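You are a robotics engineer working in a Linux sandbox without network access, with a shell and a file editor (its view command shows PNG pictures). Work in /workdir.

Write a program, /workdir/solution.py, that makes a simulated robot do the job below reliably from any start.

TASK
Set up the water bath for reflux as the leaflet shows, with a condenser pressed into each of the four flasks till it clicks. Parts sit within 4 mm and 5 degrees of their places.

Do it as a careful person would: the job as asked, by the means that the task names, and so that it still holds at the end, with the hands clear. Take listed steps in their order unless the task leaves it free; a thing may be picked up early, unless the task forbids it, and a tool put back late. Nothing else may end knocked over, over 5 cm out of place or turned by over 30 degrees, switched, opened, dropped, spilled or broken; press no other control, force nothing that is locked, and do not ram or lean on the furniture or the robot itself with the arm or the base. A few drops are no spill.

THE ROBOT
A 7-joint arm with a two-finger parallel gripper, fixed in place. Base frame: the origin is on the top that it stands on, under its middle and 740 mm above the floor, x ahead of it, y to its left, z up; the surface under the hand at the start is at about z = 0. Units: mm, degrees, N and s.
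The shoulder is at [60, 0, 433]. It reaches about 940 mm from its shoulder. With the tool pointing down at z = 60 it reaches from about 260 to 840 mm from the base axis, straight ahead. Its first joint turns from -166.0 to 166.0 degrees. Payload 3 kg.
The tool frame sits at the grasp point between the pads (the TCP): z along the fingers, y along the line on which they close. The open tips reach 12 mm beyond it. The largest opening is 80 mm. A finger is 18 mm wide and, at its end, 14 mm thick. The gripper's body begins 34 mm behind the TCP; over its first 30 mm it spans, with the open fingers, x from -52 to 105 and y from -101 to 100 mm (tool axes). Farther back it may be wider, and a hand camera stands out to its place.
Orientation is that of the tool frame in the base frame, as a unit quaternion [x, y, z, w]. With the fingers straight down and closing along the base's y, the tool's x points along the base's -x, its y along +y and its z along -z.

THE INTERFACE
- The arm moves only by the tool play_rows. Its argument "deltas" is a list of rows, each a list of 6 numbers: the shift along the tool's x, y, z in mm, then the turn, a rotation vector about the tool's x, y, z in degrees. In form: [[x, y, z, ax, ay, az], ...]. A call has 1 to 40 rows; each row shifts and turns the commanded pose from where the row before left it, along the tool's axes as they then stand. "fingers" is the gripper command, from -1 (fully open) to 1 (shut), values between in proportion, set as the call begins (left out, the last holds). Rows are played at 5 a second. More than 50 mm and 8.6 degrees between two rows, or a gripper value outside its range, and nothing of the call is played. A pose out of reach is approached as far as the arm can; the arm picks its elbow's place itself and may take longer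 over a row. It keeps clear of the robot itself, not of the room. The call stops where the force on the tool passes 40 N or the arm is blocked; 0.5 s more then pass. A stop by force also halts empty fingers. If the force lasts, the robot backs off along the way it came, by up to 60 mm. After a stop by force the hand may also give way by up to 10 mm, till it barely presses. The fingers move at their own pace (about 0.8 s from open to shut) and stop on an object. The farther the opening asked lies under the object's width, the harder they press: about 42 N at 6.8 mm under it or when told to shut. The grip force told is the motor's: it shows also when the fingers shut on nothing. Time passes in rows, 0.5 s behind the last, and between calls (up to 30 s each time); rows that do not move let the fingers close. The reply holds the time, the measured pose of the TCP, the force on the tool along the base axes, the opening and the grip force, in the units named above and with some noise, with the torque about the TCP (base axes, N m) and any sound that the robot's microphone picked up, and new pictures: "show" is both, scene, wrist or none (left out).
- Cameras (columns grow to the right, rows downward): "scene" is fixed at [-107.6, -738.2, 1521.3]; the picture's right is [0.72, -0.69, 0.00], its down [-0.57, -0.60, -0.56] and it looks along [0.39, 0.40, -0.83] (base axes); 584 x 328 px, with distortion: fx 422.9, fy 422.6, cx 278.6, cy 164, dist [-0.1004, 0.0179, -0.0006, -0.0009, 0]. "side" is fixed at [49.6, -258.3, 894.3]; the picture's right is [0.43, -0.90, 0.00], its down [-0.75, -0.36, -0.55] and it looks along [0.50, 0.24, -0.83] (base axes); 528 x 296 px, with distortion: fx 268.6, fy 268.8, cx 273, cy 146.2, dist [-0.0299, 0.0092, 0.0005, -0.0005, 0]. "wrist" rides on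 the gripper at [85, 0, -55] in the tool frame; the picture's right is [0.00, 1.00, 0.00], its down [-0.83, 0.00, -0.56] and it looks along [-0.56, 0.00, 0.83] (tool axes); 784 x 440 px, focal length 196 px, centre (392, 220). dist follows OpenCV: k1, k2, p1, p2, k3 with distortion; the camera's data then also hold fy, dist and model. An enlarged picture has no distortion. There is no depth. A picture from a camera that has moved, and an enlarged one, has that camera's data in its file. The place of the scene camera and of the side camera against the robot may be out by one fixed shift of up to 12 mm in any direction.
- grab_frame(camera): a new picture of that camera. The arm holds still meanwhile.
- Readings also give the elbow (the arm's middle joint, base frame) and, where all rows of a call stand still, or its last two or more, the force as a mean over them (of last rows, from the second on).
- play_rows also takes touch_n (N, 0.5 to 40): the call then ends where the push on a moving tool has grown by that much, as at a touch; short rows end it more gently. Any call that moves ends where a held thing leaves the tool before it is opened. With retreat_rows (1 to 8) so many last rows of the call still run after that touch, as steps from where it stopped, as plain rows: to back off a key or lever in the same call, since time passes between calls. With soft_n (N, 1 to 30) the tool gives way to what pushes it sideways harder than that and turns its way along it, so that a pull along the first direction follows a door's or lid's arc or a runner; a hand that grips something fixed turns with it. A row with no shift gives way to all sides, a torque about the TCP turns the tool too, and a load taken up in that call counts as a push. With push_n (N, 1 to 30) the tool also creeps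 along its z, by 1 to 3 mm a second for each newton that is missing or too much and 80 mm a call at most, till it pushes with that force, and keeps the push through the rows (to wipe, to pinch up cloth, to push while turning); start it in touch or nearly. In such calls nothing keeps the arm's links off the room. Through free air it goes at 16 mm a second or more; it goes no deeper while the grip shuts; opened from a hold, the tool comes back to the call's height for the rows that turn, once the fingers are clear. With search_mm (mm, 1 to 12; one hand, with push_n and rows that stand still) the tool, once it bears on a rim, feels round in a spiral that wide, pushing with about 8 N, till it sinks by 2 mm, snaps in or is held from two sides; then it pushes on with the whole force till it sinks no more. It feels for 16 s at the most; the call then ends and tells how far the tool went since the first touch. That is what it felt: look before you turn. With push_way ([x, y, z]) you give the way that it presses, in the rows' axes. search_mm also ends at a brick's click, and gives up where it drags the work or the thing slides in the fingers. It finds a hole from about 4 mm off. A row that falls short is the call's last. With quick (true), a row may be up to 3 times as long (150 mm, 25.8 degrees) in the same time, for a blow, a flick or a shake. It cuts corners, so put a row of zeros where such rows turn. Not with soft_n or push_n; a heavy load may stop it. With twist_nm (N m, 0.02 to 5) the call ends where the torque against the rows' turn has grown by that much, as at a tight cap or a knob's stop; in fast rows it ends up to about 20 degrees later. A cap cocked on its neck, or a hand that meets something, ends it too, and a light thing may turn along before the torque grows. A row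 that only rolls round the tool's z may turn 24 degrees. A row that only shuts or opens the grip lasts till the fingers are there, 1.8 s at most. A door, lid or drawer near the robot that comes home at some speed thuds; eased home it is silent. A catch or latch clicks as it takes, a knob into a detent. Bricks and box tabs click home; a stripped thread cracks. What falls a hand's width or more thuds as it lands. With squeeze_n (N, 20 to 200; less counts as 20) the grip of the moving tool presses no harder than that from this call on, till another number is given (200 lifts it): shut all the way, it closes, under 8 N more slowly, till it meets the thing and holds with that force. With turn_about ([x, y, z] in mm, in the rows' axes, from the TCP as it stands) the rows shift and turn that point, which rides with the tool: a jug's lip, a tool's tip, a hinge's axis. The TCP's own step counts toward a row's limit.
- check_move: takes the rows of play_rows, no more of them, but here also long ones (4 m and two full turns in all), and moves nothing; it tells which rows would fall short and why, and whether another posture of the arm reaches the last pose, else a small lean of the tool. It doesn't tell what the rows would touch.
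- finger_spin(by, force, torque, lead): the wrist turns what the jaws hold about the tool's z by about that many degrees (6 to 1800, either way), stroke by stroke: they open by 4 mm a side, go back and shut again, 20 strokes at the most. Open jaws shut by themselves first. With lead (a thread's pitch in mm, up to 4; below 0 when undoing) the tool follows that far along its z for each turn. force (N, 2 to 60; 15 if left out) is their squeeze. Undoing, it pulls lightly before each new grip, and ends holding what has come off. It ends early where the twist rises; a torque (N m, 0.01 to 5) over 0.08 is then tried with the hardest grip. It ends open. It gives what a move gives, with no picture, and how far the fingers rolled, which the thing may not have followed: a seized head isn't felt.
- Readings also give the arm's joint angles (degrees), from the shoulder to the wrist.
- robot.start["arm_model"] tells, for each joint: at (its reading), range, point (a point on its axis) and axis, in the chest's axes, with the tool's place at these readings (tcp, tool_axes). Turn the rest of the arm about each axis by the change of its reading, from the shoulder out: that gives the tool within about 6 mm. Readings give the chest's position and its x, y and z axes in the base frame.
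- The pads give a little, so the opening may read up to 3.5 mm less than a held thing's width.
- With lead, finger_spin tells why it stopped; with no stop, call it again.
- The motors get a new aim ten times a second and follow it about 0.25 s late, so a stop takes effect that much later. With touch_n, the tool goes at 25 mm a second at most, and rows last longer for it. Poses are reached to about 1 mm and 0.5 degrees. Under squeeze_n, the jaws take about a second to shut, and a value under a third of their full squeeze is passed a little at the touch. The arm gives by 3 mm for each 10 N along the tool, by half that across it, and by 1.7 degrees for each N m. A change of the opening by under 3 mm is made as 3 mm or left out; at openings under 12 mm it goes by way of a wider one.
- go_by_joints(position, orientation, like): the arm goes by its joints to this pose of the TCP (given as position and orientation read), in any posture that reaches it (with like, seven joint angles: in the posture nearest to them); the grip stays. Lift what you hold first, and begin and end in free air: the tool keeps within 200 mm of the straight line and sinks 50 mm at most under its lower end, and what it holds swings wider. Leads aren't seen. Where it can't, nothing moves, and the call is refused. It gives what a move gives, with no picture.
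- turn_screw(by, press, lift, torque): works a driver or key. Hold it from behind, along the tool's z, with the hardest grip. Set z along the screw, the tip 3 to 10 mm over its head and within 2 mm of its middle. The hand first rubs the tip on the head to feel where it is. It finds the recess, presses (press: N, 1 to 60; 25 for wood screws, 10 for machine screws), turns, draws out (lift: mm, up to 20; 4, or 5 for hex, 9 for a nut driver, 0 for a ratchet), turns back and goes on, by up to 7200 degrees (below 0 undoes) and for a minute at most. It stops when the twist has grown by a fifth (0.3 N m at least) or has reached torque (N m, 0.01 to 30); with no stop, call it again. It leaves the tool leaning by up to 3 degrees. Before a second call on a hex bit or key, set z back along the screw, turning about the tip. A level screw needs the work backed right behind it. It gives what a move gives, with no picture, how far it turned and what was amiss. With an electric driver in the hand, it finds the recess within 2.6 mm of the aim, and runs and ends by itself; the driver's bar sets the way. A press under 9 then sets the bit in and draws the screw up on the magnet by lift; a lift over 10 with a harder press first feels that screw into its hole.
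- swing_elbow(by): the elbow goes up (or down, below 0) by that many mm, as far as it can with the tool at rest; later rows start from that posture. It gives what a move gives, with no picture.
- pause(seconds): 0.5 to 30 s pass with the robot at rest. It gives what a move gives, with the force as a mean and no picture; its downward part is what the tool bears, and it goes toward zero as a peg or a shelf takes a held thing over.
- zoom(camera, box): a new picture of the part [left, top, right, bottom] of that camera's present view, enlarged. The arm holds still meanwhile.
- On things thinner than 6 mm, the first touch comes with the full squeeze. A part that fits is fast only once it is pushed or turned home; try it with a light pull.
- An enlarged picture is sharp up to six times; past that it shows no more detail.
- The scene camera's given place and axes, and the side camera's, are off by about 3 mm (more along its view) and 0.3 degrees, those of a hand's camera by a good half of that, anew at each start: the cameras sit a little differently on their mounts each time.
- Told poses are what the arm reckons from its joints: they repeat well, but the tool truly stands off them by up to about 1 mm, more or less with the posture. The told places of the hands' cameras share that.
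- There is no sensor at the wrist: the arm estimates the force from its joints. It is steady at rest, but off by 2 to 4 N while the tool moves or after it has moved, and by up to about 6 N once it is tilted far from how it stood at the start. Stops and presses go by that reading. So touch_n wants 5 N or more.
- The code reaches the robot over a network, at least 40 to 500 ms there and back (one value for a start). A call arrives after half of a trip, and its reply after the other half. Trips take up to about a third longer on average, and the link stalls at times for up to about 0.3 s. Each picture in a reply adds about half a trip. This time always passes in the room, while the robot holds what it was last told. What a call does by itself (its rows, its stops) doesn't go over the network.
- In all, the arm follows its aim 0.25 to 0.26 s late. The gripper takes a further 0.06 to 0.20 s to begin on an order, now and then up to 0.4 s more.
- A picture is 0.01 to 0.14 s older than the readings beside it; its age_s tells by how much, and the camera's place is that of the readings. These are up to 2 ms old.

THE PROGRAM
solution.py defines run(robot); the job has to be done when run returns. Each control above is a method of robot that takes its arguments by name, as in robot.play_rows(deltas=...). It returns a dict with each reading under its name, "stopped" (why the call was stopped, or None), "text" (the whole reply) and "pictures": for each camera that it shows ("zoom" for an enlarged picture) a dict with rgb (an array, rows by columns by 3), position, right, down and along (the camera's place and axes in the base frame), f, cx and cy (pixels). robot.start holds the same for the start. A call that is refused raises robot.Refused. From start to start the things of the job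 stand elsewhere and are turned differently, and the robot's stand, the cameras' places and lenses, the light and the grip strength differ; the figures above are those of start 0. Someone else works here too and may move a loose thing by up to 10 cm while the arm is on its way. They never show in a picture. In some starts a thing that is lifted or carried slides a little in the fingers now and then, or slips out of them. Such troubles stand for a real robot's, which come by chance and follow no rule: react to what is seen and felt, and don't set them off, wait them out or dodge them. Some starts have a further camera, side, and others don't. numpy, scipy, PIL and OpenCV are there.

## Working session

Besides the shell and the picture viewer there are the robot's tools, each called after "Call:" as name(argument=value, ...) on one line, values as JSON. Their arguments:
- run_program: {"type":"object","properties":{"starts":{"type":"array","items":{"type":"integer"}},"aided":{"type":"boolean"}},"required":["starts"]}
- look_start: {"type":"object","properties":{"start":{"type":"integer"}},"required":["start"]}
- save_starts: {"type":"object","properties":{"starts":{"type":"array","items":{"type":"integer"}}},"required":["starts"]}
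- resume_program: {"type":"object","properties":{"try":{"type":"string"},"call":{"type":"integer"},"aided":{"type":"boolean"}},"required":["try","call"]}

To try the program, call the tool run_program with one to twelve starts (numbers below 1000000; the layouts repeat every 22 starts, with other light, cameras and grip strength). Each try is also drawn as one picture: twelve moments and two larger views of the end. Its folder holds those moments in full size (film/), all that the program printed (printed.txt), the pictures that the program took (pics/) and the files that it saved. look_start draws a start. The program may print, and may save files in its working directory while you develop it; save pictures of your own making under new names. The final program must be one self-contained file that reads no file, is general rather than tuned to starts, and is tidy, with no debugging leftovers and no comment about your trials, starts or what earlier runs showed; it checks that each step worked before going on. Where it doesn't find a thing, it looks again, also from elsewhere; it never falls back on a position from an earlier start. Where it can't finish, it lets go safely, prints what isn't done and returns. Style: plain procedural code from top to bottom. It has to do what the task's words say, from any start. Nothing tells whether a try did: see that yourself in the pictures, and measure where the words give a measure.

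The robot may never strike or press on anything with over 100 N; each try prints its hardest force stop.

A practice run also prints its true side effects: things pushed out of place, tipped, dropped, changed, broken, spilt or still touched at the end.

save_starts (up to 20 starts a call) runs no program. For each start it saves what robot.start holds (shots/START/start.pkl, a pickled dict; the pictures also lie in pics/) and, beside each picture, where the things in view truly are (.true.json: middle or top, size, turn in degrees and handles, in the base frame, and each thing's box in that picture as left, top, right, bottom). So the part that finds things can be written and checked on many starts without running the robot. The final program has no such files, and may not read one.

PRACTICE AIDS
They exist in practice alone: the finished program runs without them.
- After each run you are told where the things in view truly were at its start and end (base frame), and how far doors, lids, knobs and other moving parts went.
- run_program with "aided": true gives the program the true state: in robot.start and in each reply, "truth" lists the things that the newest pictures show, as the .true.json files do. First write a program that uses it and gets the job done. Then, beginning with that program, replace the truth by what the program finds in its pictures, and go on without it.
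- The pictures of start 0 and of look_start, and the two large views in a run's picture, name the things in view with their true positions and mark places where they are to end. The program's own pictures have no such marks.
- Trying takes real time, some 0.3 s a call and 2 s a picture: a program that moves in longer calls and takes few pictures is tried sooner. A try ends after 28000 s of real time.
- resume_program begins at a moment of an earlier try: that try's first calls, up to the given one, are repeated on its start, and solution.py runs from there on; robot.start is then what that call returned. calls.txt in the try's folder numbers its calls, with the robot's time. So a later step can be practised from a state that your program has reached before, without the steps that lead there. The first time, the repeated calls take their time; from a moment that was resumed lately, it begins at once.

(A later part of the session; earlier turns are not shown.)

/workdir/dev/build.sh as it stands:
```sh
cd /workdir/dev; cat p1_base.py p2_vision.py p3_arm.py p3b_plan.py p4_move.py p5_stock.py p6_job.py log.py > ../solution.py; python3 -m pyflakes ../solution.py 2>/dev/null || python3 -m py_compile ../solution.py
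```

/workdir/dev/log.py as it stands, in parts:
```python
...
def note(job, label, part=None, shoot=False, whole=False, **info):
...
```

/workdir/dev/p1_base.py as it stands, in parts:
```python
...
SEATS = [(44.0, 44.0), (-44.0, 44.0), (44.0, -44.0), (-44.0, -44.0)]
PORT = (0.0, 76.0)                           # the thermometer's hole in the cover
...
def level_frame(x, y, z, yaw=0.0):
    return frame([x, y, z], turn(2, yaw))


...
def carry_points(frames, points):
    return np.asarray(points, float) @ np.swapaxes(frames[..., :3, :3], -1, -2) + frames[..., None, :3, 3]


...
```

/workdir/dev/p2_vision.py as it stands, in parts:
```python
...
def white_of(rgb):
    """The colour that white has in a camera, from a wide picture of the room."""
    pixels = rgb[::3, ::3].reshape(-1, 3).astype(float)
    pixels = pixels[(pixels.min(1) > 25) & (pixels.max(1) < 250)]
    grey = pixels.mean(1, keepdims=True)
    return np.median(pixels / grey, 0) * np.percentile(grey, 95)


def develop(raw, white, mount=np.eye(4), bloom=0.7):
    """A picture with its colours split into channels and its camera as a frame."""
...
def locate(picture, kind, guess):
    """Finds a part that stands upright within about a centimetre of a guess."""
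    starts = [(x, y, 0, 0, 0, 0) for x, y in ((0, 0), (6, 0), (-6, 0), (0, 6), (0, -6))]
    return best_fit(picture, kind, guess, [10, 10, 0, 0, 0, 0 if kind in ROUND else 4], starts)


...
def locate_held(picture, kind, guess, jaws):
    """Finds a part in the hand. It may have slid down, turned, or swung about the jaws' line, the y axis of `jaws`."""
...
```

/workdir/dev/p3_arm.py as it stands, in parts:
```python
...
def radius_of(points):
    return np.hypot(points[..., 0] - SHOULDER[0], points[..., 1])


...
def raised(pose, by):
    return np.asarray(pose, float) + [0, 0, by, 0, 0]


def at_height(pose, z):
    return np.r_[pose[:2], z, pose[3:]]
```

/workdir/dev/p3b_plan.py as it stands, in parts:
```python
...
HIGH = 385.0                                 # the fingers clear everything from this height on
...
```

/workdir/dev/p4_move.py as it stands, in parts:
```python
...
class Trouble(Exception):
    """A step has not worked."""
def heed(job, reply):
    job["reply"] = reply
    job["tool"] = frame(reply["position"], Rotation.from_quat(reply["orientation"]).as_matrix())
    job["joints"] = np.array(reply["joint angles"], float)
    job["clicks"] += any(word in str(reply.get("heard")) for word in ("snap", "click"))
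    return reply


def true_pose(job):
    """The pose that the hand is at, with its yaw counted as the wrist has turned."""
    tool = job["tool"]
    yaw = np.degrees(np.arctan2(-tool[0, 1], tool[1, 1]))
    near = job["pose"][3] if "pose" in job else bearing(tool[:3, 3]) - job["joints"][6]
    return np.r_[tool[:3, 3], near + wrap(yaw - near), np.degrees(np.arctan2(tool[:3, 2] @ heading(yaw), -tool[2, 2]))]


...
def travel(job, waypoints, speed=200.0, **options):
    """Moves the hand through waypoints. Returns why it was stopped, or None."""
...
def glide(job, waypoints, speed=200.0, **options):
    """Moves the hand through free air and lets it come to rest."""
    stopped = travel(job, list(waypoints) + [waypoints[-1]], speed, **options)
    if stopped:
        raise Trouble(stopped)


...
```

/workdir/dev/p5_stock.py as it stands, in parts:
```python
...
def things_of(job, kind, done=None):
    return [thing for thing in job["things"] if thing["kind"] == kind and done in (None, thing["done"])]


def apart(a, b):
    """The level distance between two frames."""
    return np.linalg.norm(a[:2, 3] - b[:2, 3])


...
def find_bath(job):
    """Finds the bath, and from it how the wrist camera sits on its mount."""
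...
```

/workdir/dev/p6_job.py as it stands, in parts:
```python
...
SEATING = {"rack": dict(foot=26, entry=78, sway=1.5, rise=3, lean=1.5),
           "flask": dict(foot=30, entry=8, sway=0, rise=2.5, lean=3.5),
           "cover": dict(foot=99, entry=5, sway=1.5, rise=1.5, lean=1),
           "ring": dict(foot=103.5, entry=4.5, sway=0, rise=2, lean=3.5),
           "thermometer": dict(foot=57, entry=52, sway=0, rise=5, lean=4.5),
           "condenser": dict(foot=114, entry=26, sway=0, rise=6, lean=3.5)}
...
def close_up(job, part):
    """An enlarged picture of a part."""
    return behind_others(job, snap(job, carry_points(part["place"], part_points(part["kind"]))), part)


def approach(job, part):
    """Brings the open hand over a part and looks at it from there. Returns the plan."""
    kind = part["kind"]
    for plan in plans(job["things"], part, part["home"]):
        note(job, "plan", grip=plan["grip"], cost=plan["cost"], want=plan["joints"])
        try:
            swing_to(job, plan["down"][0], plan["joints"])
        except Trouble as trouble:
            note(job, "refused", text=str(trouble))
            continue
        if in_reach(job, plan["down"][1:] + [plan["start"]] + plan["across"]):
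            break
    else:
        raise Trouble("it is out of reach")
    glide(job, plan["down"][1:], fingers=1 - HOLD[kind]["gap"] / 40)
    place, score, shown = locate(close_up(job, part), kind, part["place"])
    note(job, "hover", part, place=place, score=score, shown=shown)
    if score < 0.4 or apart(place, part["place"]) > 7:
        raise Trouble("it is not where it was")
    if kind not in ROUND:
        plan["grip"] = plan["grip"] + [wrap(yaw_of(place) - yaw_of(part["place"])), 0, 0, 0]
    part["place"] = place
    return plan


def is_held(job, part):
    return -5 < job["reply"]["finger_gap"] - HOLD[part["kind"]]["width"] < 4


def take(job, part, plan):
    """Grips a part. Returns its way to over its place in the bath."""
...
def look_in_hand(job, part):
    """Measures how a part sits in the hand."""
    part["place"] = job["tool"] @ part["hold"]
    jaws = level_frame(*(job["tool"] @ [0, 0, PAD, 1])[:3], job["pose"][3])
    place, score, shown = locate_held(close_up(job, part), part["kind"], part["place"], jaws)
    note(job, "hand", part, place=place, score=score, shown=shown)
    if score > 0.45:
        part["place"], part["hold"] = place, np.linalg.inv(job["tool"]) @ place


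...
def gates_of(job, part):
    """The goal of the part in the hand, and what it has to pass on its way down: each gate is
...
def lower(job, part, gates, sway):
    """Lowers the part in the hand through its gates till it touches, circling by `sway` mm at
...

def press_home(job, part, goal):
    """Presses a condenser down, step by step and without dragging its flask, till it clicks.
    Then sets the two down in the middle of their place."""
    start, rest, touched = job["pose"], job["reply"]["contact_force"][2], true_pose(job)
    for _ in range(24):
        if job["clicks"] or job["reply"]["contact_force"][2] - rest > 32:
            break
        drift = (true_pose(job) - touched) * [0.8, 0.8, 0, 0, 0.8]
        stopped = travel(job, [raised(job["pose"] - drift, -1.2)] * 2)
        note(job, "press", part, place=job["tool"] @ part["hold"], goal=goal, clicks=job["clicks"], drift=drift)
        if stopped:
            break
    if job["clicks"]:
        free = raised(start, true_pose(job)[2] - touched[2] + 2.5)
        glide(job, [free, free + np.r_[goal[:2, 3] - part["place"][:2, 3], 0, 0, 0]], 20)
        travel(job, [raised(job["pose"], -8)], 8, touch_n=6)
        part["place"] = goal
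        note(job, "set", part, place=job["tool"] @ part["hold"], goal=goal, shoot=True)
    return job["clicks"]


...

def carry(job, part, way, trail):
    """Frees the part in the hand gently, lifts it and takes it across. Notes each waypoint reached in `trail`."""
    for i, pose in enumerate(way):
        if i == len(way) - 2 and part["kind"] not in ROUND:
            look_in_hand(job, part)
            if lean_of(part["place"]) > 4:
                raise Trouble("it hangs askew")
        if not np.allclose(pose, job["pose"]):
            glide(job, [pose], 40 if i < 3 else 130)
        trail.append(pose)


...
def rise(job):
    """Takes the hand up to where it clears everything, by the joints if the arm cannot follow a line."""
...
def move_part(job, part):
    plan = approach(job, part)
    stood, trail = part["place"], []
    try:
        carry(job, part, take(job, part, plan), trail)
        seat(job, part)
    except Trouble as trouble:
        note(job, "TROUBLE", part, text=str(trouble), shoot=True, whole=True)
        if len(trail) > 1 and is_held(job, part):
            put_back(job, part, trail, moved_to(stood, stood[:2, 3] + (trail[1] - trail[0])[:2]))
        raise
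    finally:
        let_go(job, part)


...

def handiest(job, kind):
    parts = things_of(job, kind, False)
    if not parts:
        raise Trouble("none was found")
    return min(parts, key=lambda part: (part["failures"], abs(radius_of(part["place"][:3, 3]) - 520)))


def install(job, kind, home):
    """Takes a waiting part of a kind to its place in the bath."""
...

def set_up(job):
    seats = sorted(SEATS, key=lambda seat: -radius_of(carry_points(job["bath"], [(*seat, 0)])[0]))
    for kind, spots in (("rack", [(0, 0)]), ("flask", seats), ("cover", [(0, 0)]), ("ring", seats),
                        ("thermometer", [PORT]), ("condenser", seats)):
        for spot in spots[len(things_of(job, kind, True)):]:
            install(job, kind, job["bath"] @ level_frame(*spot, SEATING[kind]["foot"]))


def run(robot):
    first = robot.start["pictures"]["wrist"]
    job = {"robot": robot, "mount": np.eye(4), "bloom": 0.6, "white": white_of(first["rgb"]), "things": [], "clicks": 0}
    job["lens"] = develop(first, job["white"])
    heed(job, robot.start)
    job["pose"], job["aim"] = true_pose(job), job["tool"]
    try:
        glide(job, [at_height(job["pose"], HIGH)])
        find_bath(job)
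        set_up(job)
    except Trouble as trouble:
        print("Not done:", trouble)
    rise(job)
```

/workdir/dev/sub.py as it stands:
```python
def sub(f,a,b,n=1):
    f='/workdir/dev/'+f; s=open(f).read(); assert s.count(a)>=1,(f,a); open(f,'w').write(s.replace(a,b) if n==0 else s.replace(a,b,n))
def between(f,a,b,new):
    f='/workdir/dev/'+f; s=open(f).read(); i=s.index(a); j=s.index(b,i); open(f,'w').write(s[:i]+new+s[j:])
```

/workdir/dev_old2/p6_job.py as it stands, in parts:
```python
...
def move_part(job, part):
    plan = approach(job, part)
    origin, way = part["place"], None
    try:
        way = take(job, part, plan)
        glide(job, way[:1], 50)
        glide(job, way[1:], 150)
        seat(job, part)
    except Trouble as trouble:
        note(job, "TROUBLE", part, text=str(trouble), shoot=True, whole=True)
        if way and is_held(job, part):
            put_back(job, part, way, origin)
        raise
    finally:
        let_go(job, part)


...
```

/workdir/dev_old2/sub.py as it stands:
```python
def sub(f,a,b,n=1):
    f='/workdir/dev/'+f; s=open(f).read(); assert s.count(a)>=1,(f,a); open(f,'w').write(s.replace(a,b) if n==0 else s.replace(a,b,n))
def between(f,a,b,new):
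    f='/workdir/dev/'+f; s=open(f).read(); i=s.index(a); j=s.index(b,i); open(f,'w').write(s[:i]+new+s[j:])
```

```bash
cd /workdir; python3 - <<'E'
exec(open('/workdir/dev/sub.py').read())
between('p6_job.py','def press_home(','def carry(','''def centre_flask(job, part, goal, free):
    """Lifts a condenser, with the flask that it has clicked into, to the pose `free` and sets it down at its goal."""
    glide(job, [free, free + np.r_[goal[:2, 3] - part["place"][:2, 3], 0, 0, 0]], 20)
    travel(job, [raised(job["pose"], -8)], 8, touch_n=6)
    part["place"] = goal
    note(job, "set", part, place=job["tool"] @ part["hold"], goal=goal, shoot=True)


def press_home(job, part, goal):
    """Presses a condenser down, step by step and without dragging its flask. Returns whether it has clicked."""
    start, rest, touched = job["pose"], job["reply"]["contact_force"][2], true_pose(job)
    for _ in range(24):
        if job["clicks"] or job["reply"]["contact_force"][2] - rest > 32:
            break
        drift = (true_pose(job) - touched) * [0.8, 0.8, 0, 0, 0.8]
        stopped = travel(job, [raised(job["pose"] - drift, -1.2)] * 2)
        note(job, "press", part, place=job["tool"] @ part["hold"], goal=goal, clicks=job["clicks"], drift=drift)
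        if stopped:
            break
    if job["clicks"]:
        part["clicked"] = True
        centre_flask(job, part, goal, raised(start, true_pose(job)[2] - touched[2] + 2.5))
    return job["clicks"] > 0


def seat(job, part):
    """Brings the part in the hand down into its place."""
    kind, hover = part["kind"], job["pose"][2]
    for attempt in range(5):
        job["clicks"] = 0
        look_in_hand(job, part)
        goal, gates = gates_of(job, part)
        short = lower(job, part, gates, SEATING[kind]["sway"] + 0.7 * attempt + 0.5 * (attempt > 0))
        if short < SEATING[kind]["rise"] + 0.4 * attempt and (kind != "condenser" or press_home(job, part, goal)):
            part.pop("slot", None)
            return
        glide(job, [at_height(job["pose"], hover)], 40)
    raise Trouble("it does not go into its place")


''')
sub('p6_job.py','''        carry(job, part, take(job, part, plan), trail)
        seat(job, part)
''','''        way = take(job, part, plan)
        if "clicked" in part:
            centre_flask(job, part, part["home"], raised(job["pose"], 2.5))
        else:
            carry(job, part, way, trail)
            seat(job, part)
''')
sub('p6_job.py','''        if len(trail) > 1 and is_held(job, part):''','''        if len(trail) > 1 and is_held(job, part) and "clicked" not in part:''')
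sub('p6_job.py','''    place, score, shown = locate(close_up(job, part), kind, part["place"])
    note(job, "hover", part, place=place, score=score, shown=shown)
    if score < 0.4 or apart(place, part["place"]) > 7:
''','''    place, score, _ = locate(close_up(job, part), kind, part["place"])
    note(job, "hover", part, place=place, score=score)
    if score < 0.4 or apart(place, part["place"]) > 7:
''')
sub('p6_job.py','''    place, score, shown = locate_held(close_up(job, part), part["kind"], part["place"], jaws)
    note(job, "hand", part, place=place, score=score, shown=shown)
''','''    place, score, _ = locate_held(close_up(job, part), part["kind"], part["place"], jaws)
    note(job, "hand", part, place=place, score=score)
''')
s=open('/workdir/dev/p6_job.py').read(); i=s.index('def set_up(')
open('/workdir/dev/p6_job.py','w').write(s[:i]+'''def set_up(job):
    seats = sorted(SEATS, key=lambda seat: -radius_of(carry_points(job["bath"], [(*seat, 0)])[0]))
    for kind, count in STEPS:
        spots = seats if count == 4 else [PORT if kind == "thermometer" else (0, 0)]
        for spot in spots[len(things_of(job, kind, True)):]:
            install(job, kind, job["bath"] @ level_frame(*spot, SEATING[kind]["foot"]))


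def run(robot):
    first = robot.start["pictures"]["wrist"]
    job = {"robot": robot, "mount": np.eye(4), "bloom": 0.6, "white": white_of(first["rgb"]), "things": [], "clicks": 0}
    job["lens"] = develop(first, job["white"])
    heed(job, robot.start)
    job["pose"], job["aim"] = true_pose(job), job["tool"]
    try:
        glide(job, [at_height(job["pose"], HIGH)])
        find_bath(job)
        set_up(job)
    except Trouble as trouble:
        left = [(kind, count - len(things_of(job, kind, True))) for kind, count in STEPS]
        print(f"Stopped: {trouble}. Not in place:", ", ".join(f"{count} x {kind}" for kind, count in left if count))
    try:
        rise(job)
    except Trouble as trouble:
        print(f"The hand could not be raised clear: {trouble}")
''')
sub('p6_job.py','''def handiest(''','''STEPS = [("rack", 1), ("flask", 4), ("cover", 1), ("ring", 4), ("thermometer", 1), ("condenser", 4)]


def handiest(''')
E
sh dev/build.sh; python3 -c "import solution"; cat dev/build.sh
```

```text
cd /workdir/dev; cat p1_base.py p2_vision.py p3_arm.py p3b_plan.py p4_move.py p5_stock.py p6_job.py log.py > ../solution.py; python3 -m pyflakes ../solution.py 2>/dev/null || python3 -m py_compile ../solution.py
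```

Call:
run_program(starts=[47,48,46,56,59,60,61,62,63,64,65,44], aided=true)

```text
start 47: the program ran to its end; ended at 705 s after 471 calls; force stops 0; side effects: none; picture: runs/019_start47/film.png
truly, at the start (base frame, mm): flask rack middle [257.0, 181.0, 36.0], turned -8.0 degrees; bath cover middle [259.0, -41.0, 18.0], turned -3.0 degrees; reflux flask middle [691.0, 66.0, 55.0], turned -155.0 degrees; cover ring middle [439.0, -84.0, 12.0], turned 156.0 degrees; reflux flask middle [795.0, 18.0, 55.0], turned -164.0 degrees; cover ring middle [562.0, -108.0, 12.0], turned -165.0 degrees; reflux flask middle [887.0, 39.0, 55.0], turned -179.0 degrees; cover ring middle [676.0, -67.0, 12.0], turned -169.0 degrees; reflux flask middle [921.0, -84.0, 55.0], turned -165.0 degrees; cover ring middle [804.0, -107.0, 12.0], turned -177.0 degrees; bath thermometer middle [932.0, 166.0, 101.0], turned 177.0 degrees; air condenser middle [727.0, 176.0, 124.0], turned 177.0 degrees; air condenser middle [777.0, 174.0, 124.0], turned 177.0 degrees; air condenser middle [827.0, 171.0, 124.0], turned 177.0 degrees; air condenser middle [877.0, 169.0, 124.0], turned 177.0 degrees; leaflet middle [456.0, 398.0, 133.0], turned -1.0 degrees
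truly, at the end (base frame, mm): flask rack middle [510.0, 78.0, 62.0], turned 0.0 degrees; bath cover middle [511.0, 80.0, 117.0], turned 0.0 degrees; reflux flask middle [552.0, 123.0, 85.0], turned -117.0 degrees; cover ring middle [467.0, 124.0, 115.0], turned -175.0 degrees; reflux flask middle [554.0, 36.0, 85.0], turned -161.0 degrees; cover ring middle [554.0, 124.0, 115.0], turned -139.0 degrees; reflux flask middle [467.0, 124.0, 85.0], turned -46.0 degrees; cover ring middle [554.0, 36.0, 115.0], turned -159.0 degrees; reflux flask middle [466.0, 36.0, 85.0], turned -22.0 degrees; cover ring middle [467.0, 36.0, 115.0], turned -164.0 degrees; bath thermometer middle [511.0, 156.0, 148.0], turned -2.0 degrees; air condenser middle [552.0, 123.0, 202.0], turned 177.0 degrees; air condenser middle [554.0, 36.0, 202.0], turned 153.0 degrees; air condenser middle [467.0, 124.0, 202.0], turned 175.0 degrees; air condenser middle [466.0, 36.0, 202.0], turned -160.0 degrees

start 48: the program ran to its end; ended at 714 s after 487 calls; force stops 0; side effects: none; picture: runs/019_start48/film.png
truly, at the start (base frame, mm): flask rack middle [308.0, -34.0, 36.0], turned 1.0 degrees; bath cover middle [216.0, -252.0, 18.0], turned -2.0 degrees; reflux flask middle [676.0, -176.0, 55.0], turned 170.0 degrees; cover ring middle [437.0, -296.0, 12.0], turned 155.0 degrees; reflux flask middle [783.0, -164.0, 55.0], turned -169.0 degrees; cover ring middle [571.0, -271.0, 12.0], turned -176.0 degrees; reflux flask middle [900.0, -184.0, 55.0], turned -177.0 degrees; cover ring middle [681.0, -311.0, 12.0], turned -173.0 degrees; reflux flask middle [892.0, -295.0, 55.0], turned -159.0 degrees; cover ring middle [793.0, -309.0, 12.0], turned 176.0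 degrees; bath thermometer middle [900.0, -43.0, 101.0], turned -175.0 degrees; air condenser middle [696.0, -61.0, 124.0], turned -175.0 degrees; air condenser middle [746.0, -57.0, 124.0], turned -175.0 degrees; air condenser middle [795.0, -52.0, 124.0], turned -175.0 degrees; air condenser middle [845.0, -48.0, 124.0], turned -175.0 degrees
truly, at the end (base frame, mm): flask rack middle [511.0, -121.0, 62.0], turned 0.0 degrees; bath cover middle [510.0, -121.0, 117.0], turned 0.0 degrees; reflux flask middle [555.0, -164.0, 85.0], turned -163.0 degrees; cover ring middle [555.0, -165.0, 115.0], turned 175.0 degrees; reflux flask middle [554.0, -78.0, 85.0], turned -165.0 degrees; cover ring middle [555.0, -77.0, 115.0], turned -157.0 degrees; reflux flask middle [466.0, -165.0, 85.0], turned -138.0 degrees; cover ring middle [467.0, -165.0, 115.0], turned -168.0 degrees; reflux flask middle [465.0, -76.0, 85.0], turned 126.0 degrees; cover ring middle [466.0, -77.0, 115.0], turned 54.0 degrees; bath thermometer middle [510.0, -45.0, 148.0], turned -88.0 degrees; air condenser middle [555.0, -164.0, 202.0], turned 172.0 degrees; air condenser middle [554.0, -78.0, 202.0], turned 139.0 degrees; air condenser middle [466.0, -165.0, 202.0], turned 167.0 degrees; air condenser middle [465.0, -76.0, 202.0], turned 178.0 degrees; leaflet middle [471.0, 174.0, 133.0], turned 0.0 degrees
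180  304s TROUBLE text=stopped in row 3: the held thing left the tool; the commanded pose is now the measured

start 46: the program ran to its end; ended at 731 s after 494 calls; force stops 0; side effects: none; picture: runs/019_start46/film.png
truly, at the start (base frame, mm): flask rack middle [308.0, 192.0, 36.0], turned 0.0 degrees; bath cover middle [267.0, -39.0, 18.0], turned 6.0 degrees; reflux flask middle [695.0, 24.0, 55.0], turned -179.0 degrees; cover ring middle [447.0, -116.0, 12.0], turned -178.0 degrees; reflux flask middle [782.0, 34.0, 55.0], turned 166.0 degrees; cover ring middle [565.0, -100.0, 12.0], turned -177.0 degrees; reflux flask middle [928.0, 15.0, 55.0], turned -177.0 degrees; cover ring middle [676.0, -85.0, 12.0], turned -160.0 degrees; reflux flask middle [923.0, -109.0, 55.0], turned 168.0 degrees; cover ring middle [813.0, -104.0, 12.0], turned -164.0 degrees; bath thermometer middle [886.0, 230.0, 101.0], turned -161.0 degrees; air condenser middle [692.0, 162.0, 124.0], turned -161.0 degrees; air condenser middle [739.0, 178.0, 124.0], turned -161.0 degrees; air condenser middle [787.0, 195.0, 124.0], turned -161.0 degrees; air condenser middle [834.0, 211.0, 124.0], turned -161.0 degrees
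truly, at the end (base frame, mm): flask rack middle [510.0, 82.0, 62.0], turned 0.0 degrees; bath cover middle [510.0, 80.0, 117.0], turned 0.0 degrees; reflux flask middle [553.0, 124.0, 85.0], turned -167.0 degrees; cover ring middle [466.0, 126.0, 115.0], turned -145.0 degrees; reflux flask middle [553.0, 36.0, 85.0], turned 168.0 degrees; cover ring middle [553.0, 126.0, 115.0], turned -152.0 degrees; reflux flask middle [465.0, 127.0, 85.0], turned -17.0 degrees; cover ring middle [553.0, 37.0, 115.0], turned -147.0 degrees; reflux flask middle [464.0, 37.0, 85.0], turned -95.0 degrees; cover ring middle [466.0, 38.0, 115.0], turned -151.0 degrees; bath thermometer middle [510.0, 156.0, 148.0], turned -43.0 degrees; air condenser middle [553.0, 124.0, 202.0], turned -161.0 degrees; air condenser middle [553.0, 36.0, 202.0], turned -141.0 degrees; air condenser middle [465.0, 127.0, 202.0], turned -159.0 degrees; air condenser middle [464.0, 37.0, 202.0], turned -171.0 degrees

start 56: the program ran to its end; ended at 904 s after 523 calls; force stops 0; side effects: none; picture: runs/019_start56/film.png
truly, at the start (base frame, mm): flask rack middle [238.0, 176.0, 36.0], turned -7.0 degrees; bath cover middle [250.0, -42.0, 18.0], turned 0.0 degrees; reflux flask middle [688.0, 17.0, 55.0], turned -168.0 degrees; cover ring middle [446.0, -104.0, 12.0], turned 175.0 degrees; reflux flask middle [793.0, 5.0, 55.0], turned -173.0 degrees; cover ring middle [569.0, -65.0, 12.0], turned 171.0 degrees; reflux flask middle [910.0, 3.0, 55.0], turned -175.0 degrees; cover ring middle [680.0, -104.0, 12.0], turned 177.0 degrees; reflux flask middle [916.0, -91.0, 55.0], turned -179.0 degrees; cover ring middle [782.0, -114.0, 12.0], turned -176.0 degrees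; bath thermometer middle [889.0, 116.0, 101.0], turned 169.0 degrees; air condenser middle [687.0, 155.0, 124.0], turned 169.0 degrees; air condenser middle [737.0, 145.0, 124.0], turned 169.0 degrees; air condenser middle [786.0, 136.0, 124.0], turned 169.0 degrees; air condenser middle [835.0, 126.0, 124.0], turned 169.0 degrees; leaflet middle [504.0, 413.0, 133.0], turned 0.0 degrees
truly, at the end (base frame, mm): flask rack middle [510.0, 81.0, 62.0], turned 0.0 degrees; bath cover middle [511.0, 80.0, 117.0], turned 0.0 degrees; reflux flask middle [552.0, 124.0, 85.0], turned -141.0 degrees; cover ring middle [467.0, 124.0, 115.0], turned -153.0 degrees; reflux flask middle [555.0, 35.0, 85.0], turned -170.0 degrees; cover ring middle [554.0, 125.0, 115.0], turned -111.0 degrees; reflux flask middle [465.0, 124.0, 85.0], turned -38.0 degrees; cover ring middle [555.0, 36.0, 115.0], turned -170.0 degrees; reflux flask middle [466.0, 36.0, 85.0], turned -87.0 degrees; cover ring middle [467.0, 36.0, 115.0], turned -161.0 degrees; bath thermometer middle [511.0, 156.0, 148.0], turned -109.0 degrees; air condenser middle [552.0, 124.0, 202.0], turned 169.0 degrees; air condenser middle [555.0, 35.0, 202.0], turned 157.0 degrees; air condenser middle [465.0, 124.0, 202.0], turned 175.0 degrees; air condenser middle [466.0, 36.0, 202.0], turned 165.0 degrees
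190  351s TROUBLE text=it does not go into its place

start 59: the program ran to its end; ended at 791 s after 474 calls; force stops 0; side effects: none; picture: runs/019_start59/film.png
truly, at the start (base frame, mm): flask rack middle [215.0, 238.0, 36.0], turned -4.0 degrees; bath cover middle [268.0, -2.0, 18.0], turned 6.0 degrees; reflux flask middle [669.0, 74.0, 55.0], turned -177.0 degrees; cover ring middle [461.0, -48.0, 12.0], turned 179.0 degrees; reflux flask middle [763.0, 62.0, 55.0], turned -175.0 degrees; cover ring middle [573.0, -33.0, 12.0], turned 174.0 degrees; reflux flask middle [894.0, 57.0, 55.0], turned 158.0 degrees; cover ring middle [680.0, -62.0, 12.0], turned 179.0 degrees; reflux flask middle [927.0, -53.0, 55.0], turned 161.0 degrees; cover ring middle [775.0, -59.0, 12.0], turned 179.0 degrees; bath thermometer middle [937.0, 182.0, 101.0], turned 167.0 degrees; air condenser middle [738.0, 230.0, 124.0], turned 167.0 degrees; air condenser middle [787.0, 218.0, 124.0], turned 167.0 degrees; air condenser middle [835.0, 206.0, 124.0], turned 167.0 degrees; air condenser middle [884.0, 195.0, 124.0], turned 167.0 degrees
truly, at the end (base frame, mm): flask rack middle [509.0, 130.0, 62.0], turned 0.0 degrees; bath cover middle [511.0, 131.0, 117.0], turned 0.0 degrees; reflux flask middle [554.0, 174.0, 85.0], turned 135.0 degrees; cover ring middle [467.0, 176.0, 115.0], turned -151.0 degrees; reflux flask middle [553.0, 87.0, 85.0], turned -171.0 degrees; cover ring middle [554.0, 175.0, 115.0], turned -163.0 degrees; reflux flask middle [466.0, 174.0, 85.0], turned 27.0 degrees; cover ring middle [554.0, 87.0, 115.0], turned -166.0 degrees; reflux flask middle [465.0, 85.0, 85.0], turned -105.0 degrees; cover ring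 middle [466.0, 87.0, 115.0], turned -164.0 degrees; bath thermometer middle [510.0, 207.0, 148.0], turned 3.0 degrees; air condenser middle [554.0, 174.0, 202.0], turned 167.0 degrees; air condenser middle [553.0, 87.0, 202.0], turned 144.0 degrees; air condenser middle [466.0, 174.0, 202.0], turned 175.0 degrees; air condenser middle [465.0, 85.0, 202.0], turned -150.0 degrees

start 60: the program ran to its end; ended at 516 s after 270 calls; force stops 0; side effects: none; picture: runs/019_start60/film.png
truly, at the start (base frame, mm): flask rack middle [252.0, 198.0, 36.0], turned 3.0 degrees; bath cover middle [238.0, -28.0, 18.0], turned -4.0 degrees; reflux flask middle [664.0, 55.0, 55.0], turned -179.0 degrees; cover ring middle [414.0, -90.0, 12.0], turned -174.0 degrees; reflux flask middle [792.0, 35.0, 55.0], turned 159.0 degrees; cover ring middle [567.0, -101.0, 12.0], turned 169.0 degrees; reflux flask middle [921.0, 6.0, 55.0], turned 157.0 degrees; cover ring middle [674.0, -102.0, 12.0], turned 171.0 degrees; reflux flask middle [915.0, -95.0, 55.0], turned 166.0 degrees; cover ring middle [788.0, -89.0, 12.0], turned -168.0 degrees; bath thermometer middle [862.0, 154.0, 101.0], turned 170.0 degrees; air condenser middle [660.0, 189.0, 124.0], turned 170.0 degrees; air condenser middle [709.0, 181.0, 124.0], turned 170.0 degrees; air condenser middle [758.0, 172.0, 124.0], turned 170.0 degrees; air condenser middle [808.0, 164.0, 124.0], turned 170.0 degrees; leaflet middle [413.0, 407.0, 133.0], turned -1.0 degrees
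truly, at the end (base frame, mm): flask rack middle [509.0, 80.0, 62.0], turned 0.0 degrees; bath cover middle [238.0, -28.0, 18.0], turned -4.0 degrees; reflux flask middle [554.0, 125.0, 85.0], turned -125.0 degrees; cover ring middle [414.0, -90.0, 12.0], turned -174.0 degrees; reflux flask middle [553.0, 36.0, 85.0], turned 175.0 degrees; cover ring middle [567.0, -101.0, 12.0], turned 169.0 degrees; reflux flask middle [921.0, -122.0, 24.0], turned -175.0 degrees; cover ring middle [674.0, -102.0, 12.0], turned 171.0 degrees; reflux flask middle [465.0, 124.0, 85.0], turned -38.0 degrees; cover ring middle [788.0, -89.0, 12.0], turned -168.0 degrees; bath thermometer middle [862.0, 154.0, 101.0], turned 170.0 degrees; air condenser middle [660.0, 189.0, 124.0], turned 170.0 degrees; air condenser middle [709.0, 181.0, 124.0], turned 170.0 degrees; air condenser middle [758.0, 172.0, 124.0], turned 170.0 degrees; air condenser middle [808.0, 164.0, 124.0], turned 170.0 degrees; leaflet middle [413.0, 407.0, 133.0], turned -1.0 degrees
158  292s TROUBLE text=stopped in row 7: the held thing left the tool; the commanded pose is now the measured 
162  297s TROUBLE text=none was found
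189  354s TROUBLE text=none was found
216  412s TROUBLE text=none was found
243  464s TROUBLE text=none was found
270  516s TROUBLE text=none was found
Stopped: a flask is not in place: none was found. Not in place: 1 x flask, 1 x cover, 4 x ring, 1 x thermometer, 4 x condenser

start 61: the program ran to its end; ended at 828 s after 481 calls; force stops 0; side effects: none; picture: runs/019_start61/film.png
truly, at the start (base frame, mm): flask rack middle [426.0, -741.0, 36.0], turned 135.0 degrees; bath cover middle [563.0, -546.0, 18.0], turned 134.0 degrees; reflux flask middle [204.0, -328.0, 55.0], turned -25.0 degrees; cover ring middle [438.0, -398.0, 12.0], turned -45.0 degrees; reflux flask middle [97.0, -306.0, 55.0], turned -41.0 degrees; cover ring middle [372.0, -308.0, 12.0], turned -54.0 degrees; reflux flask middle [55.0, -226.0, 55.0], turned -48.0 degrees; cover ring middle [292.0, -236.0, 12.0], turned -49.0 degrees; reflux flask middle [223.0, -175.0, 55.0], turned -21.0 degrees; cover ring middle [190.0, -241.0, 12.0], turned -81.0 degrees; bath thermometer middle [-67.0, -292.0, 101.0], turned -55.0 degrees; air condenser middle [50.0, -460.0, 124.0], turned -55.0 degrees; air condenser middle [22.0, -419.0, 124.0], turned -55.0 degrees; air condenser middle [-7.0, -378.0, 124.0], turned -55.0 degrees; air condenser middle [-35.0, -337.0, 124.0], turned -55.0 degrees
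truly, at the end (base frame, mm): flask rack middle [291.0, -476.0, 62.0], turned 135.0 degrees; bath cover middle [290.0, -473.0, 117.0], turned 135.0 degrees; reflux flask middle [291.0, -536.0, 85.0], turned -71.0 degrees; cover ring middle [290.0, -535.0, 115.0], turned -52.0 degrees; reflux flask middle [352.0, -474.0, 85.0], turned -31.0 degrees; cover ring middle [352.0, -472.0, 115.0], turned -68.0 degrees; reflux flask middle [290.0, -412.0, 85.0], turned -131.0 degrees; cover ring middle [227.0, -473.0, 115.0], turned -74.0 degrees; reflux flask middle [229.0, -474.0, 85.0], turned -62.0 degrees; cover ring middle [290.0, -411.0, 115.0], turned -62.0 degrees; bath thermometer middle [236.0, -527.0, 148.0], turned -6.0 degrees; air condenser middle [291.0, -536.0, 202.0], turned -31.0 degrees; air condenser middle [352.0, -474.0, 202.0], turned -18.0 degrees; air condenser middle [229.0, -474.0, 202.0], turned -25.0 degrees; air condenser middle [290.0, -412.0, 202.0], turned -11.0 degrees

start 62: the program ran to its end; ended at 873 s after 477 calls; force stops 0; side effects: none; picture: runs/019_start62/film.png
truly, at the start (base frame, mm): flask rack middle [70.0, 306.0, 36.0], turned 44.0 degrees; bath cover middle [242.0, 153.0, 18.0], turned 44.0 degrees; reflux flask middle [453.0, 494.0, 55.0], turned -135.0 degrees; cover ring middle [407.0, 252.0, 12.0], turned -135.0 degrees; reflux flask middle [550.0, 557.0, 55.0], turned -141.0 degrees; cover ring middle [473.0, 332.0, 12.0], turned -126.0 degrees; reflux flask middle [628.0, 648.0, 55.0], turned -120.0 degrees; cover ring middle [545.0, 420.0, 12.0], turned -136.0 degrees; reflux flask middle [709.0, 600.0, 55.0], turned -137.0 degrees; cover ring middle [643.0, 506.0, 12.0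], turned -120.0 degrees; bath thermometer middle [539.0, 716.0, 101.0], turned -145.0 degrees; air condenser middle [372.0, 598.0, 124.0], turned -145.0 degrees; air condenser middle [412.0, 627.0, 124.0], turned -145.0 degrees; air condenser middle [453.0, 655.0, 124.0], turned -145.0 degrees; air condenser middle [494.0, 684.0, 124.0], turned -145.0 degrees; leaflet middle [12.0, 579.0, 133.0], turned 52.0 degrees
truly, at the end (base frame, mm): flask rack middle [304.0, 418.0, 62.0], turned 45.0 degrees; bath cover middle [304.0, 418.0, 117.0], turned 45.0 degrees; reflux flask middle [304.0, 480.0, 85.0], turned -93.0 degrees; cover ring middle [366.0, 419.0, 115.0], turned -117.0 degrees; reflux flask middle [364.0, 418.0, 85.0], turned -136.0 degrees; cover ring middle [303.0, 481.0, 115.0], turned -102.0 degrees; reflux flask middle [242.0, 417.0, 85.0], turned 24.0 degrees; cover ring middle [241.0, 417.0, 115.0], turned -111.0 degrees; reflux flask middle [303.0, 355.0, 85.0], turned -45.0 degrees; cover ring middle [304.0, 357.0, 115.0], turned -105.0 degrees; bath thermometer middle [251.0, 471.0, 148.0], turned -63.0 degrees; air condenser middle [304.0, 480.0, 202.0], turned -144.0 degrees; air condenser middle [364.0, 418.0, 202.0], turned -167.0 degrees; air condenser middle [242.0, 417.0, 202.0], turned -137.0 degrees; air condenser middle [303.0, 355.0, 202.0], turned -146.0 degrees

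start 63: the program ran to its end; ended at 282 s after 159 calls; force stops 0; side effects: none; picture: runs/019_start63/film.png
truly, at the start (base frame, mm): flask rack middle [248.0, 191.0, 36.0], turned 12.0 degrees; bath cover middle [264.0, -40.0, 18.0], turned 3.0 degrees; reflux flask middle [690.0, 25.0, 55.0], turned 157.0 degrees; cover ring middle [458.0, -94.0, 12.0], turned 167.0 degrees; reflux flask middle [792.0, 84.0, 55.0], turned 164.0 degrees; cover ring middle [561.0, -88.0, 12.0], turned 177.0 degrees; reflux flask middle [919.0, 24.0, 55.0], turned -179.0 degrees; cover ring middle [676.0, -116.0, 12.0], turned -173.0 degrees; reflux flask middle [822.0, -10.0, 55.0], turned -180.0 degrees; cover ring middle [780.0, -115.0, 12.0], turned -173.0 degrees; bath thermometer middle [870.0, 191.0, 101.0], turned 176.0 degrees; air condenser middle [665.0, 207.0, 124.0], turned 176.0 degrees; air condenser middle [715.0, 203.0, 124.0], turned 176.0 degrees; air condenser middle [765.0, 199.0, 124.0], turned 176.0 degrees; air condenser middle [815.0, 196.0, 124.0], turned 176.0 degrees
truly, at the end (base frame, mm): flask rack middle [510.0, 80.0, 62.0], turned 0.0 degrees; bath cover middle [264.0, -40.0, 18.0], turned 3.0 degrees; reflux flask middle [554.0, 125.0, 85.0], turned -147.0 degrees; cover ring middle [458.0, -94.0, 12.0], turned 167.0 degrees; reflux flask middle [553.0, 37.0, 85.0], turned 177.0 degrees; cover ring middle [561.0, -88.0, 12.0], turned 177.0 degrees; reflux flask middle [968.0, 63.0, 55.0], turned 176.0 degrees; cover ring middle [676.0, -116.0, 12.0], turned -173.0 degrees; reflux flask middle [466.0, 125.0, 85.0], turned -162.0 degrees; cover ring middle [780.0, -115.0, 12.0], turned -173.0 degrees;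 bath thermometer middle [870.0, 191.0, 101.0], turned 176.0 degrees; air condenser middle [665.0, 207.0, 124.0], turned 176.0 degrees; air condenser middle [715.0, 203.0, 124.0], turned 176.0 degrees; air condenser middle [765.0, 199.0, 124.0], turned 176.0 degrees; air condenser middle [815.0, 196.0, 124.0], turned 176.0 degrees; condenser holder middle [770.0, 199.0, 31.0], turned -4.0 degrees
143  253s TROUBLE text=it is not where it was
147  259s TROUBLE text=it is out of reach
150  265s TROUBLE text=it is out of reach
153  271s TROUBLE text=it is out of reach
156  276s TROUBLE text=it is out of reach
159  281s TROUBLE text=it is out of reach
Stopped: a flask is not in place: it is out of reach. Not in place: 1 x flask, 1 x cover, 4 x ring, 1 x thermometer, 4 x condenser

start 64: the program ran to its end; ended at 890 s after 468 calls; force stops 0; side effects: none; picture: runs/019_start64/film.png
truly, at the start (base frame, mm): flask rack middle [272.0, -10.0, 36.0], turned 2.0 degrees; bath cover middle [193.0, -234.0, 18.0], turned 4.0 degrees; reflux flask middle [694.0, -172.0, 55.0], turned 151.0 degrees; cover ring middle [383.0, -287.0, 12.0], turned -156.0 degrees; reflux flask middle [791.0, -188.0, 55.0], turned -176.0 degrees; cover ring middle [555.0, -295.0, 12.0], turned -162.0 degrees; reflux flask middle [906.0, -168.0, 55.0], turned 156.0 degrees; cover ring middle [671.0, -278.0, 12.0], turned 172.0 degrees; reflux flask middle [879.0, -293.0, 55.0], turned 163.0 degrees; cover ring middle [776.0, -298.0, 12.0], turned 177.0 degrees; bath thermometer middle [920.0, -13.0, 101.0], turned -177.0 degrees; air condenser middle [715.0, -23.0, 124.0], turned -177.0 degrees; air condenser middle [765.0, -20.0, 124.0], turned -177.0 degrees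; air condenser middle [815.0, -18.0, 124.0], turned -177.0 degrees; air condenser middle [865.0, -15.0, 124.0], turned -177.0 degrees; leaflet middle [457.0, 211.0, 133.0], turned 1.0 degrees
truly, at the end (base frame, mm): flask rack middle [511.0, -120.0, 62.0], turned 1.0 degrees; bath cover middle [510.0, -121.0, 117.0], turned 0.0 degrees; reflux flask middle [554.0, -165.0, 85.0], turned -167.0 degrees; cover ring middle [554.0, -76.0, 115.0], turned -124.0 degrees; reflux flask middle [552.0, -76.0, 85.0], turned 174.0 degrees; cover ring middle [554.0, -164.0, 115.0], turned -150.0 degrees; reflux flask middle [466.0, -164.0, 85.0], turned -167.0 degrees; cover ring middle [465.0, -165.0, 115.0], turned 175.0 degrees; reflux flask middle [464.0, -76.0, 85.0], turned -128.0 degrees; cover ring middle [466.0, -77.0, 115.0], turned -171.0 degrees; bath thermometer middle [510.0, -46.0, 148.0], turned -54.0 degrees; air condenser middle [554.0, -165.0, 202.0], turned 167.0 degrees; air condenser middle [552.0, -76.0, 202.0], turned 145.0 degrees; air condenser middle [466.0, -164.0, 202.0], turned 161.0 degrees; air condenser middle [464.0, -76.0, 202.0], turned 174.0 degrees; leaflet middle [457.0, 211.0, 133.0], turned 1.0 degrees

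start 65: the program ran to its end; ended at 812 s after 474 calls; force stops 0; side effects: none; picture: runs/019_start65/film.png
truly, at the start (base frame, mm): flask rack middle [246.0, 183.0, 36.0], turned -4.0 degrees; bath cover middle [261.0, -61.0, 18.0], turned -2.0 degrees; reflux flask middle [697.0, 56.0, 55.0], turned 158.0 degrees; cover ring middle [440.0, -99.0, 12.0], turned -180.0 degrees; reflux flask middle [796.0, 82.0, 55.0], turned -173.0 degrees; cover ring middle [554.0, -85.0, 12.0], turned 177.0 degrees; reflux flask middle [914.0, 13.0, 55.0], turned 170.0 degrees; cover ring middle [662.0, -108.0, 12.0], turned 175.0 degrees; reflux flask middle [901.0, -85.0, 55.0], turned 155.0 degrees; cover ring middle [791.0, -105.0, 12.0], turned 167.0 degrees; bath thermometer middle [863.0, 198.0, 101.0], turned 169.0 degrees; air condenser middle [662.0, 238.0, 124.0], turned 169.0 degrees; air condenser middle [711.0, 228.0, 124.0], turned 169.0 degrees; air condenser middle [760.0, 219.0, 124.0], turned 169.0 degrees; air condenser middle [809.0, 209.0, 124.0], turned 169.0 degrees; leaflet middle [466.0, 409.0, 133.0], turned -3.0 degrees
truly, at the end (base frame, mm): flask rack middle [510.0, 80.0, 62.0], turned 0.0 degrees; bath cover middle [510.0, 81.0, 117.0], turned 0.0 degrees; reflux flask middle [552.0, 124.0, 85.0], turned -163.0 degrees; cover ring middle [466.0, 125.0, 115.0], turned -148.0 degrees; reflux flask middle [554.0, 36.0, 85.0], turned -160.0 degrees; cover ring middle [554.0, 125.0, 115.0], turned -159.0 degrees; reflux flask middle [464.0, 35.0, 85.0], turned -96.0 degrees; cover ring middle [555.0, 37.0, 115.0], turned -170.0 degrees; reflux flask middle [465.0, 124.0, 85.0], turned -45.0 degrees; cover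 ring middle [466.0, 37.0, 115.0], turned -179.0 degrees; bath thermometer middle [510.0, 157.0, 148.0], turned 177.0 degrees; air condenser middle [552.0, 124.0, 202.0], turned 161.0 degrees; air condenser middle [554.0, 36.0, 202.0], turned 154.0 degrees; air condenser middle [465.0, 124.0, 202.0], turned 168.0 degrees; air condenser middle [464.0, 35.0, 202.0], turned 156.0 degrees

start 44: the program ran to its end; ended at 820 s after 464 calls; force stops 0; side effects: none; picture: runs/019_start44/film.png
truly, at the start (base frame, mm): flask rack middle [268.0, 175.0, 36.0], turned -2.0 degrees; bath cover middle [273.0, -43.0, 18.0], turned -2.0 degrees; reflux flask middle [705.0, 7.0, 55.0], turned -179.0 degrees; cover ring middle [451.0, -82.0, 12.0], turned 177.0 degrees; reflux flask middle [794.0, 8.0, 55.0], turned 169.0 degrees; cover ring middle [552.0, -105.0, 12.0], turned 172.0 degrees; reflux flask middle [920.0, 5.0, 55.0], turned 176.0 degrees; cover ring middle [671.0, -116.0, 12.0], turned -178.0 degrees; reflux flask middle [904.0, -84.0, 55.0], turned -173.0 degrees; cover ring middle [798.0, -98.0, 12.0], turned 171.0 degrees; bath thermometer middle [886.0, 111.0, 101.0], turned 157.0 degrees; air condenser middle [698.0, 191.0, 124.0], turned 157.0 degrees; air condenser middle [744.0, 171.0, 124.0], turned 157.0 degrees; air condenser middle [790.0, 152.0, 124.0], turned 157.0 degrees; air condenser middle [836.0, 132.0, 124.0], turned 157.0 degrees; leaflet middle [496.0, 391.0, 133.0], turned 0.0 degrees
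truly, at the end (base frame, mm): flask rack middle [510.0, 79.0, 62.0], turned 0.0 degrees; bath cover middle [511.0, 81.0, 117.0], turned 0.0 degrees; reflux flask middle [554.0, 124.0, 85.0], turned -135.0 degrees; cover ring middle [466.0, 125.0, 115.0], turned -154.0 degrees; reflux flask middle [556.0, 35.0, 85.0], turned 172.0 degrees; cover ring middle [555.0, 125.0, 115.0], turned -162.0 degrees; reflux flask middle [466.0, 36.0, 85.0], turned -120.0 degrees; cover ring middle [555.0, 37.0, 115.0], turned -163.0 degrees; reflux flask middle [466.0, 123.0, 85.0], turned -18.0 degrees; cover ring middle [467.0, 37.0, 115.0], turned -176.0 degrees; bath thermometer middle [511.0, 156.0, 148.0], turned -111.0 degrees; air condenser middle [554.0, 124.0, 202.0], turned 154.0 degrees; air condenser middle [556.0, 35.0, 202.0], turned 147.0 degrees; air condenser middle [466.0, 123.0, 202.0], turned 162.0 degrees; air condenser middle [466.0, 36.0, 202.0], turned 153.0 degrees
```

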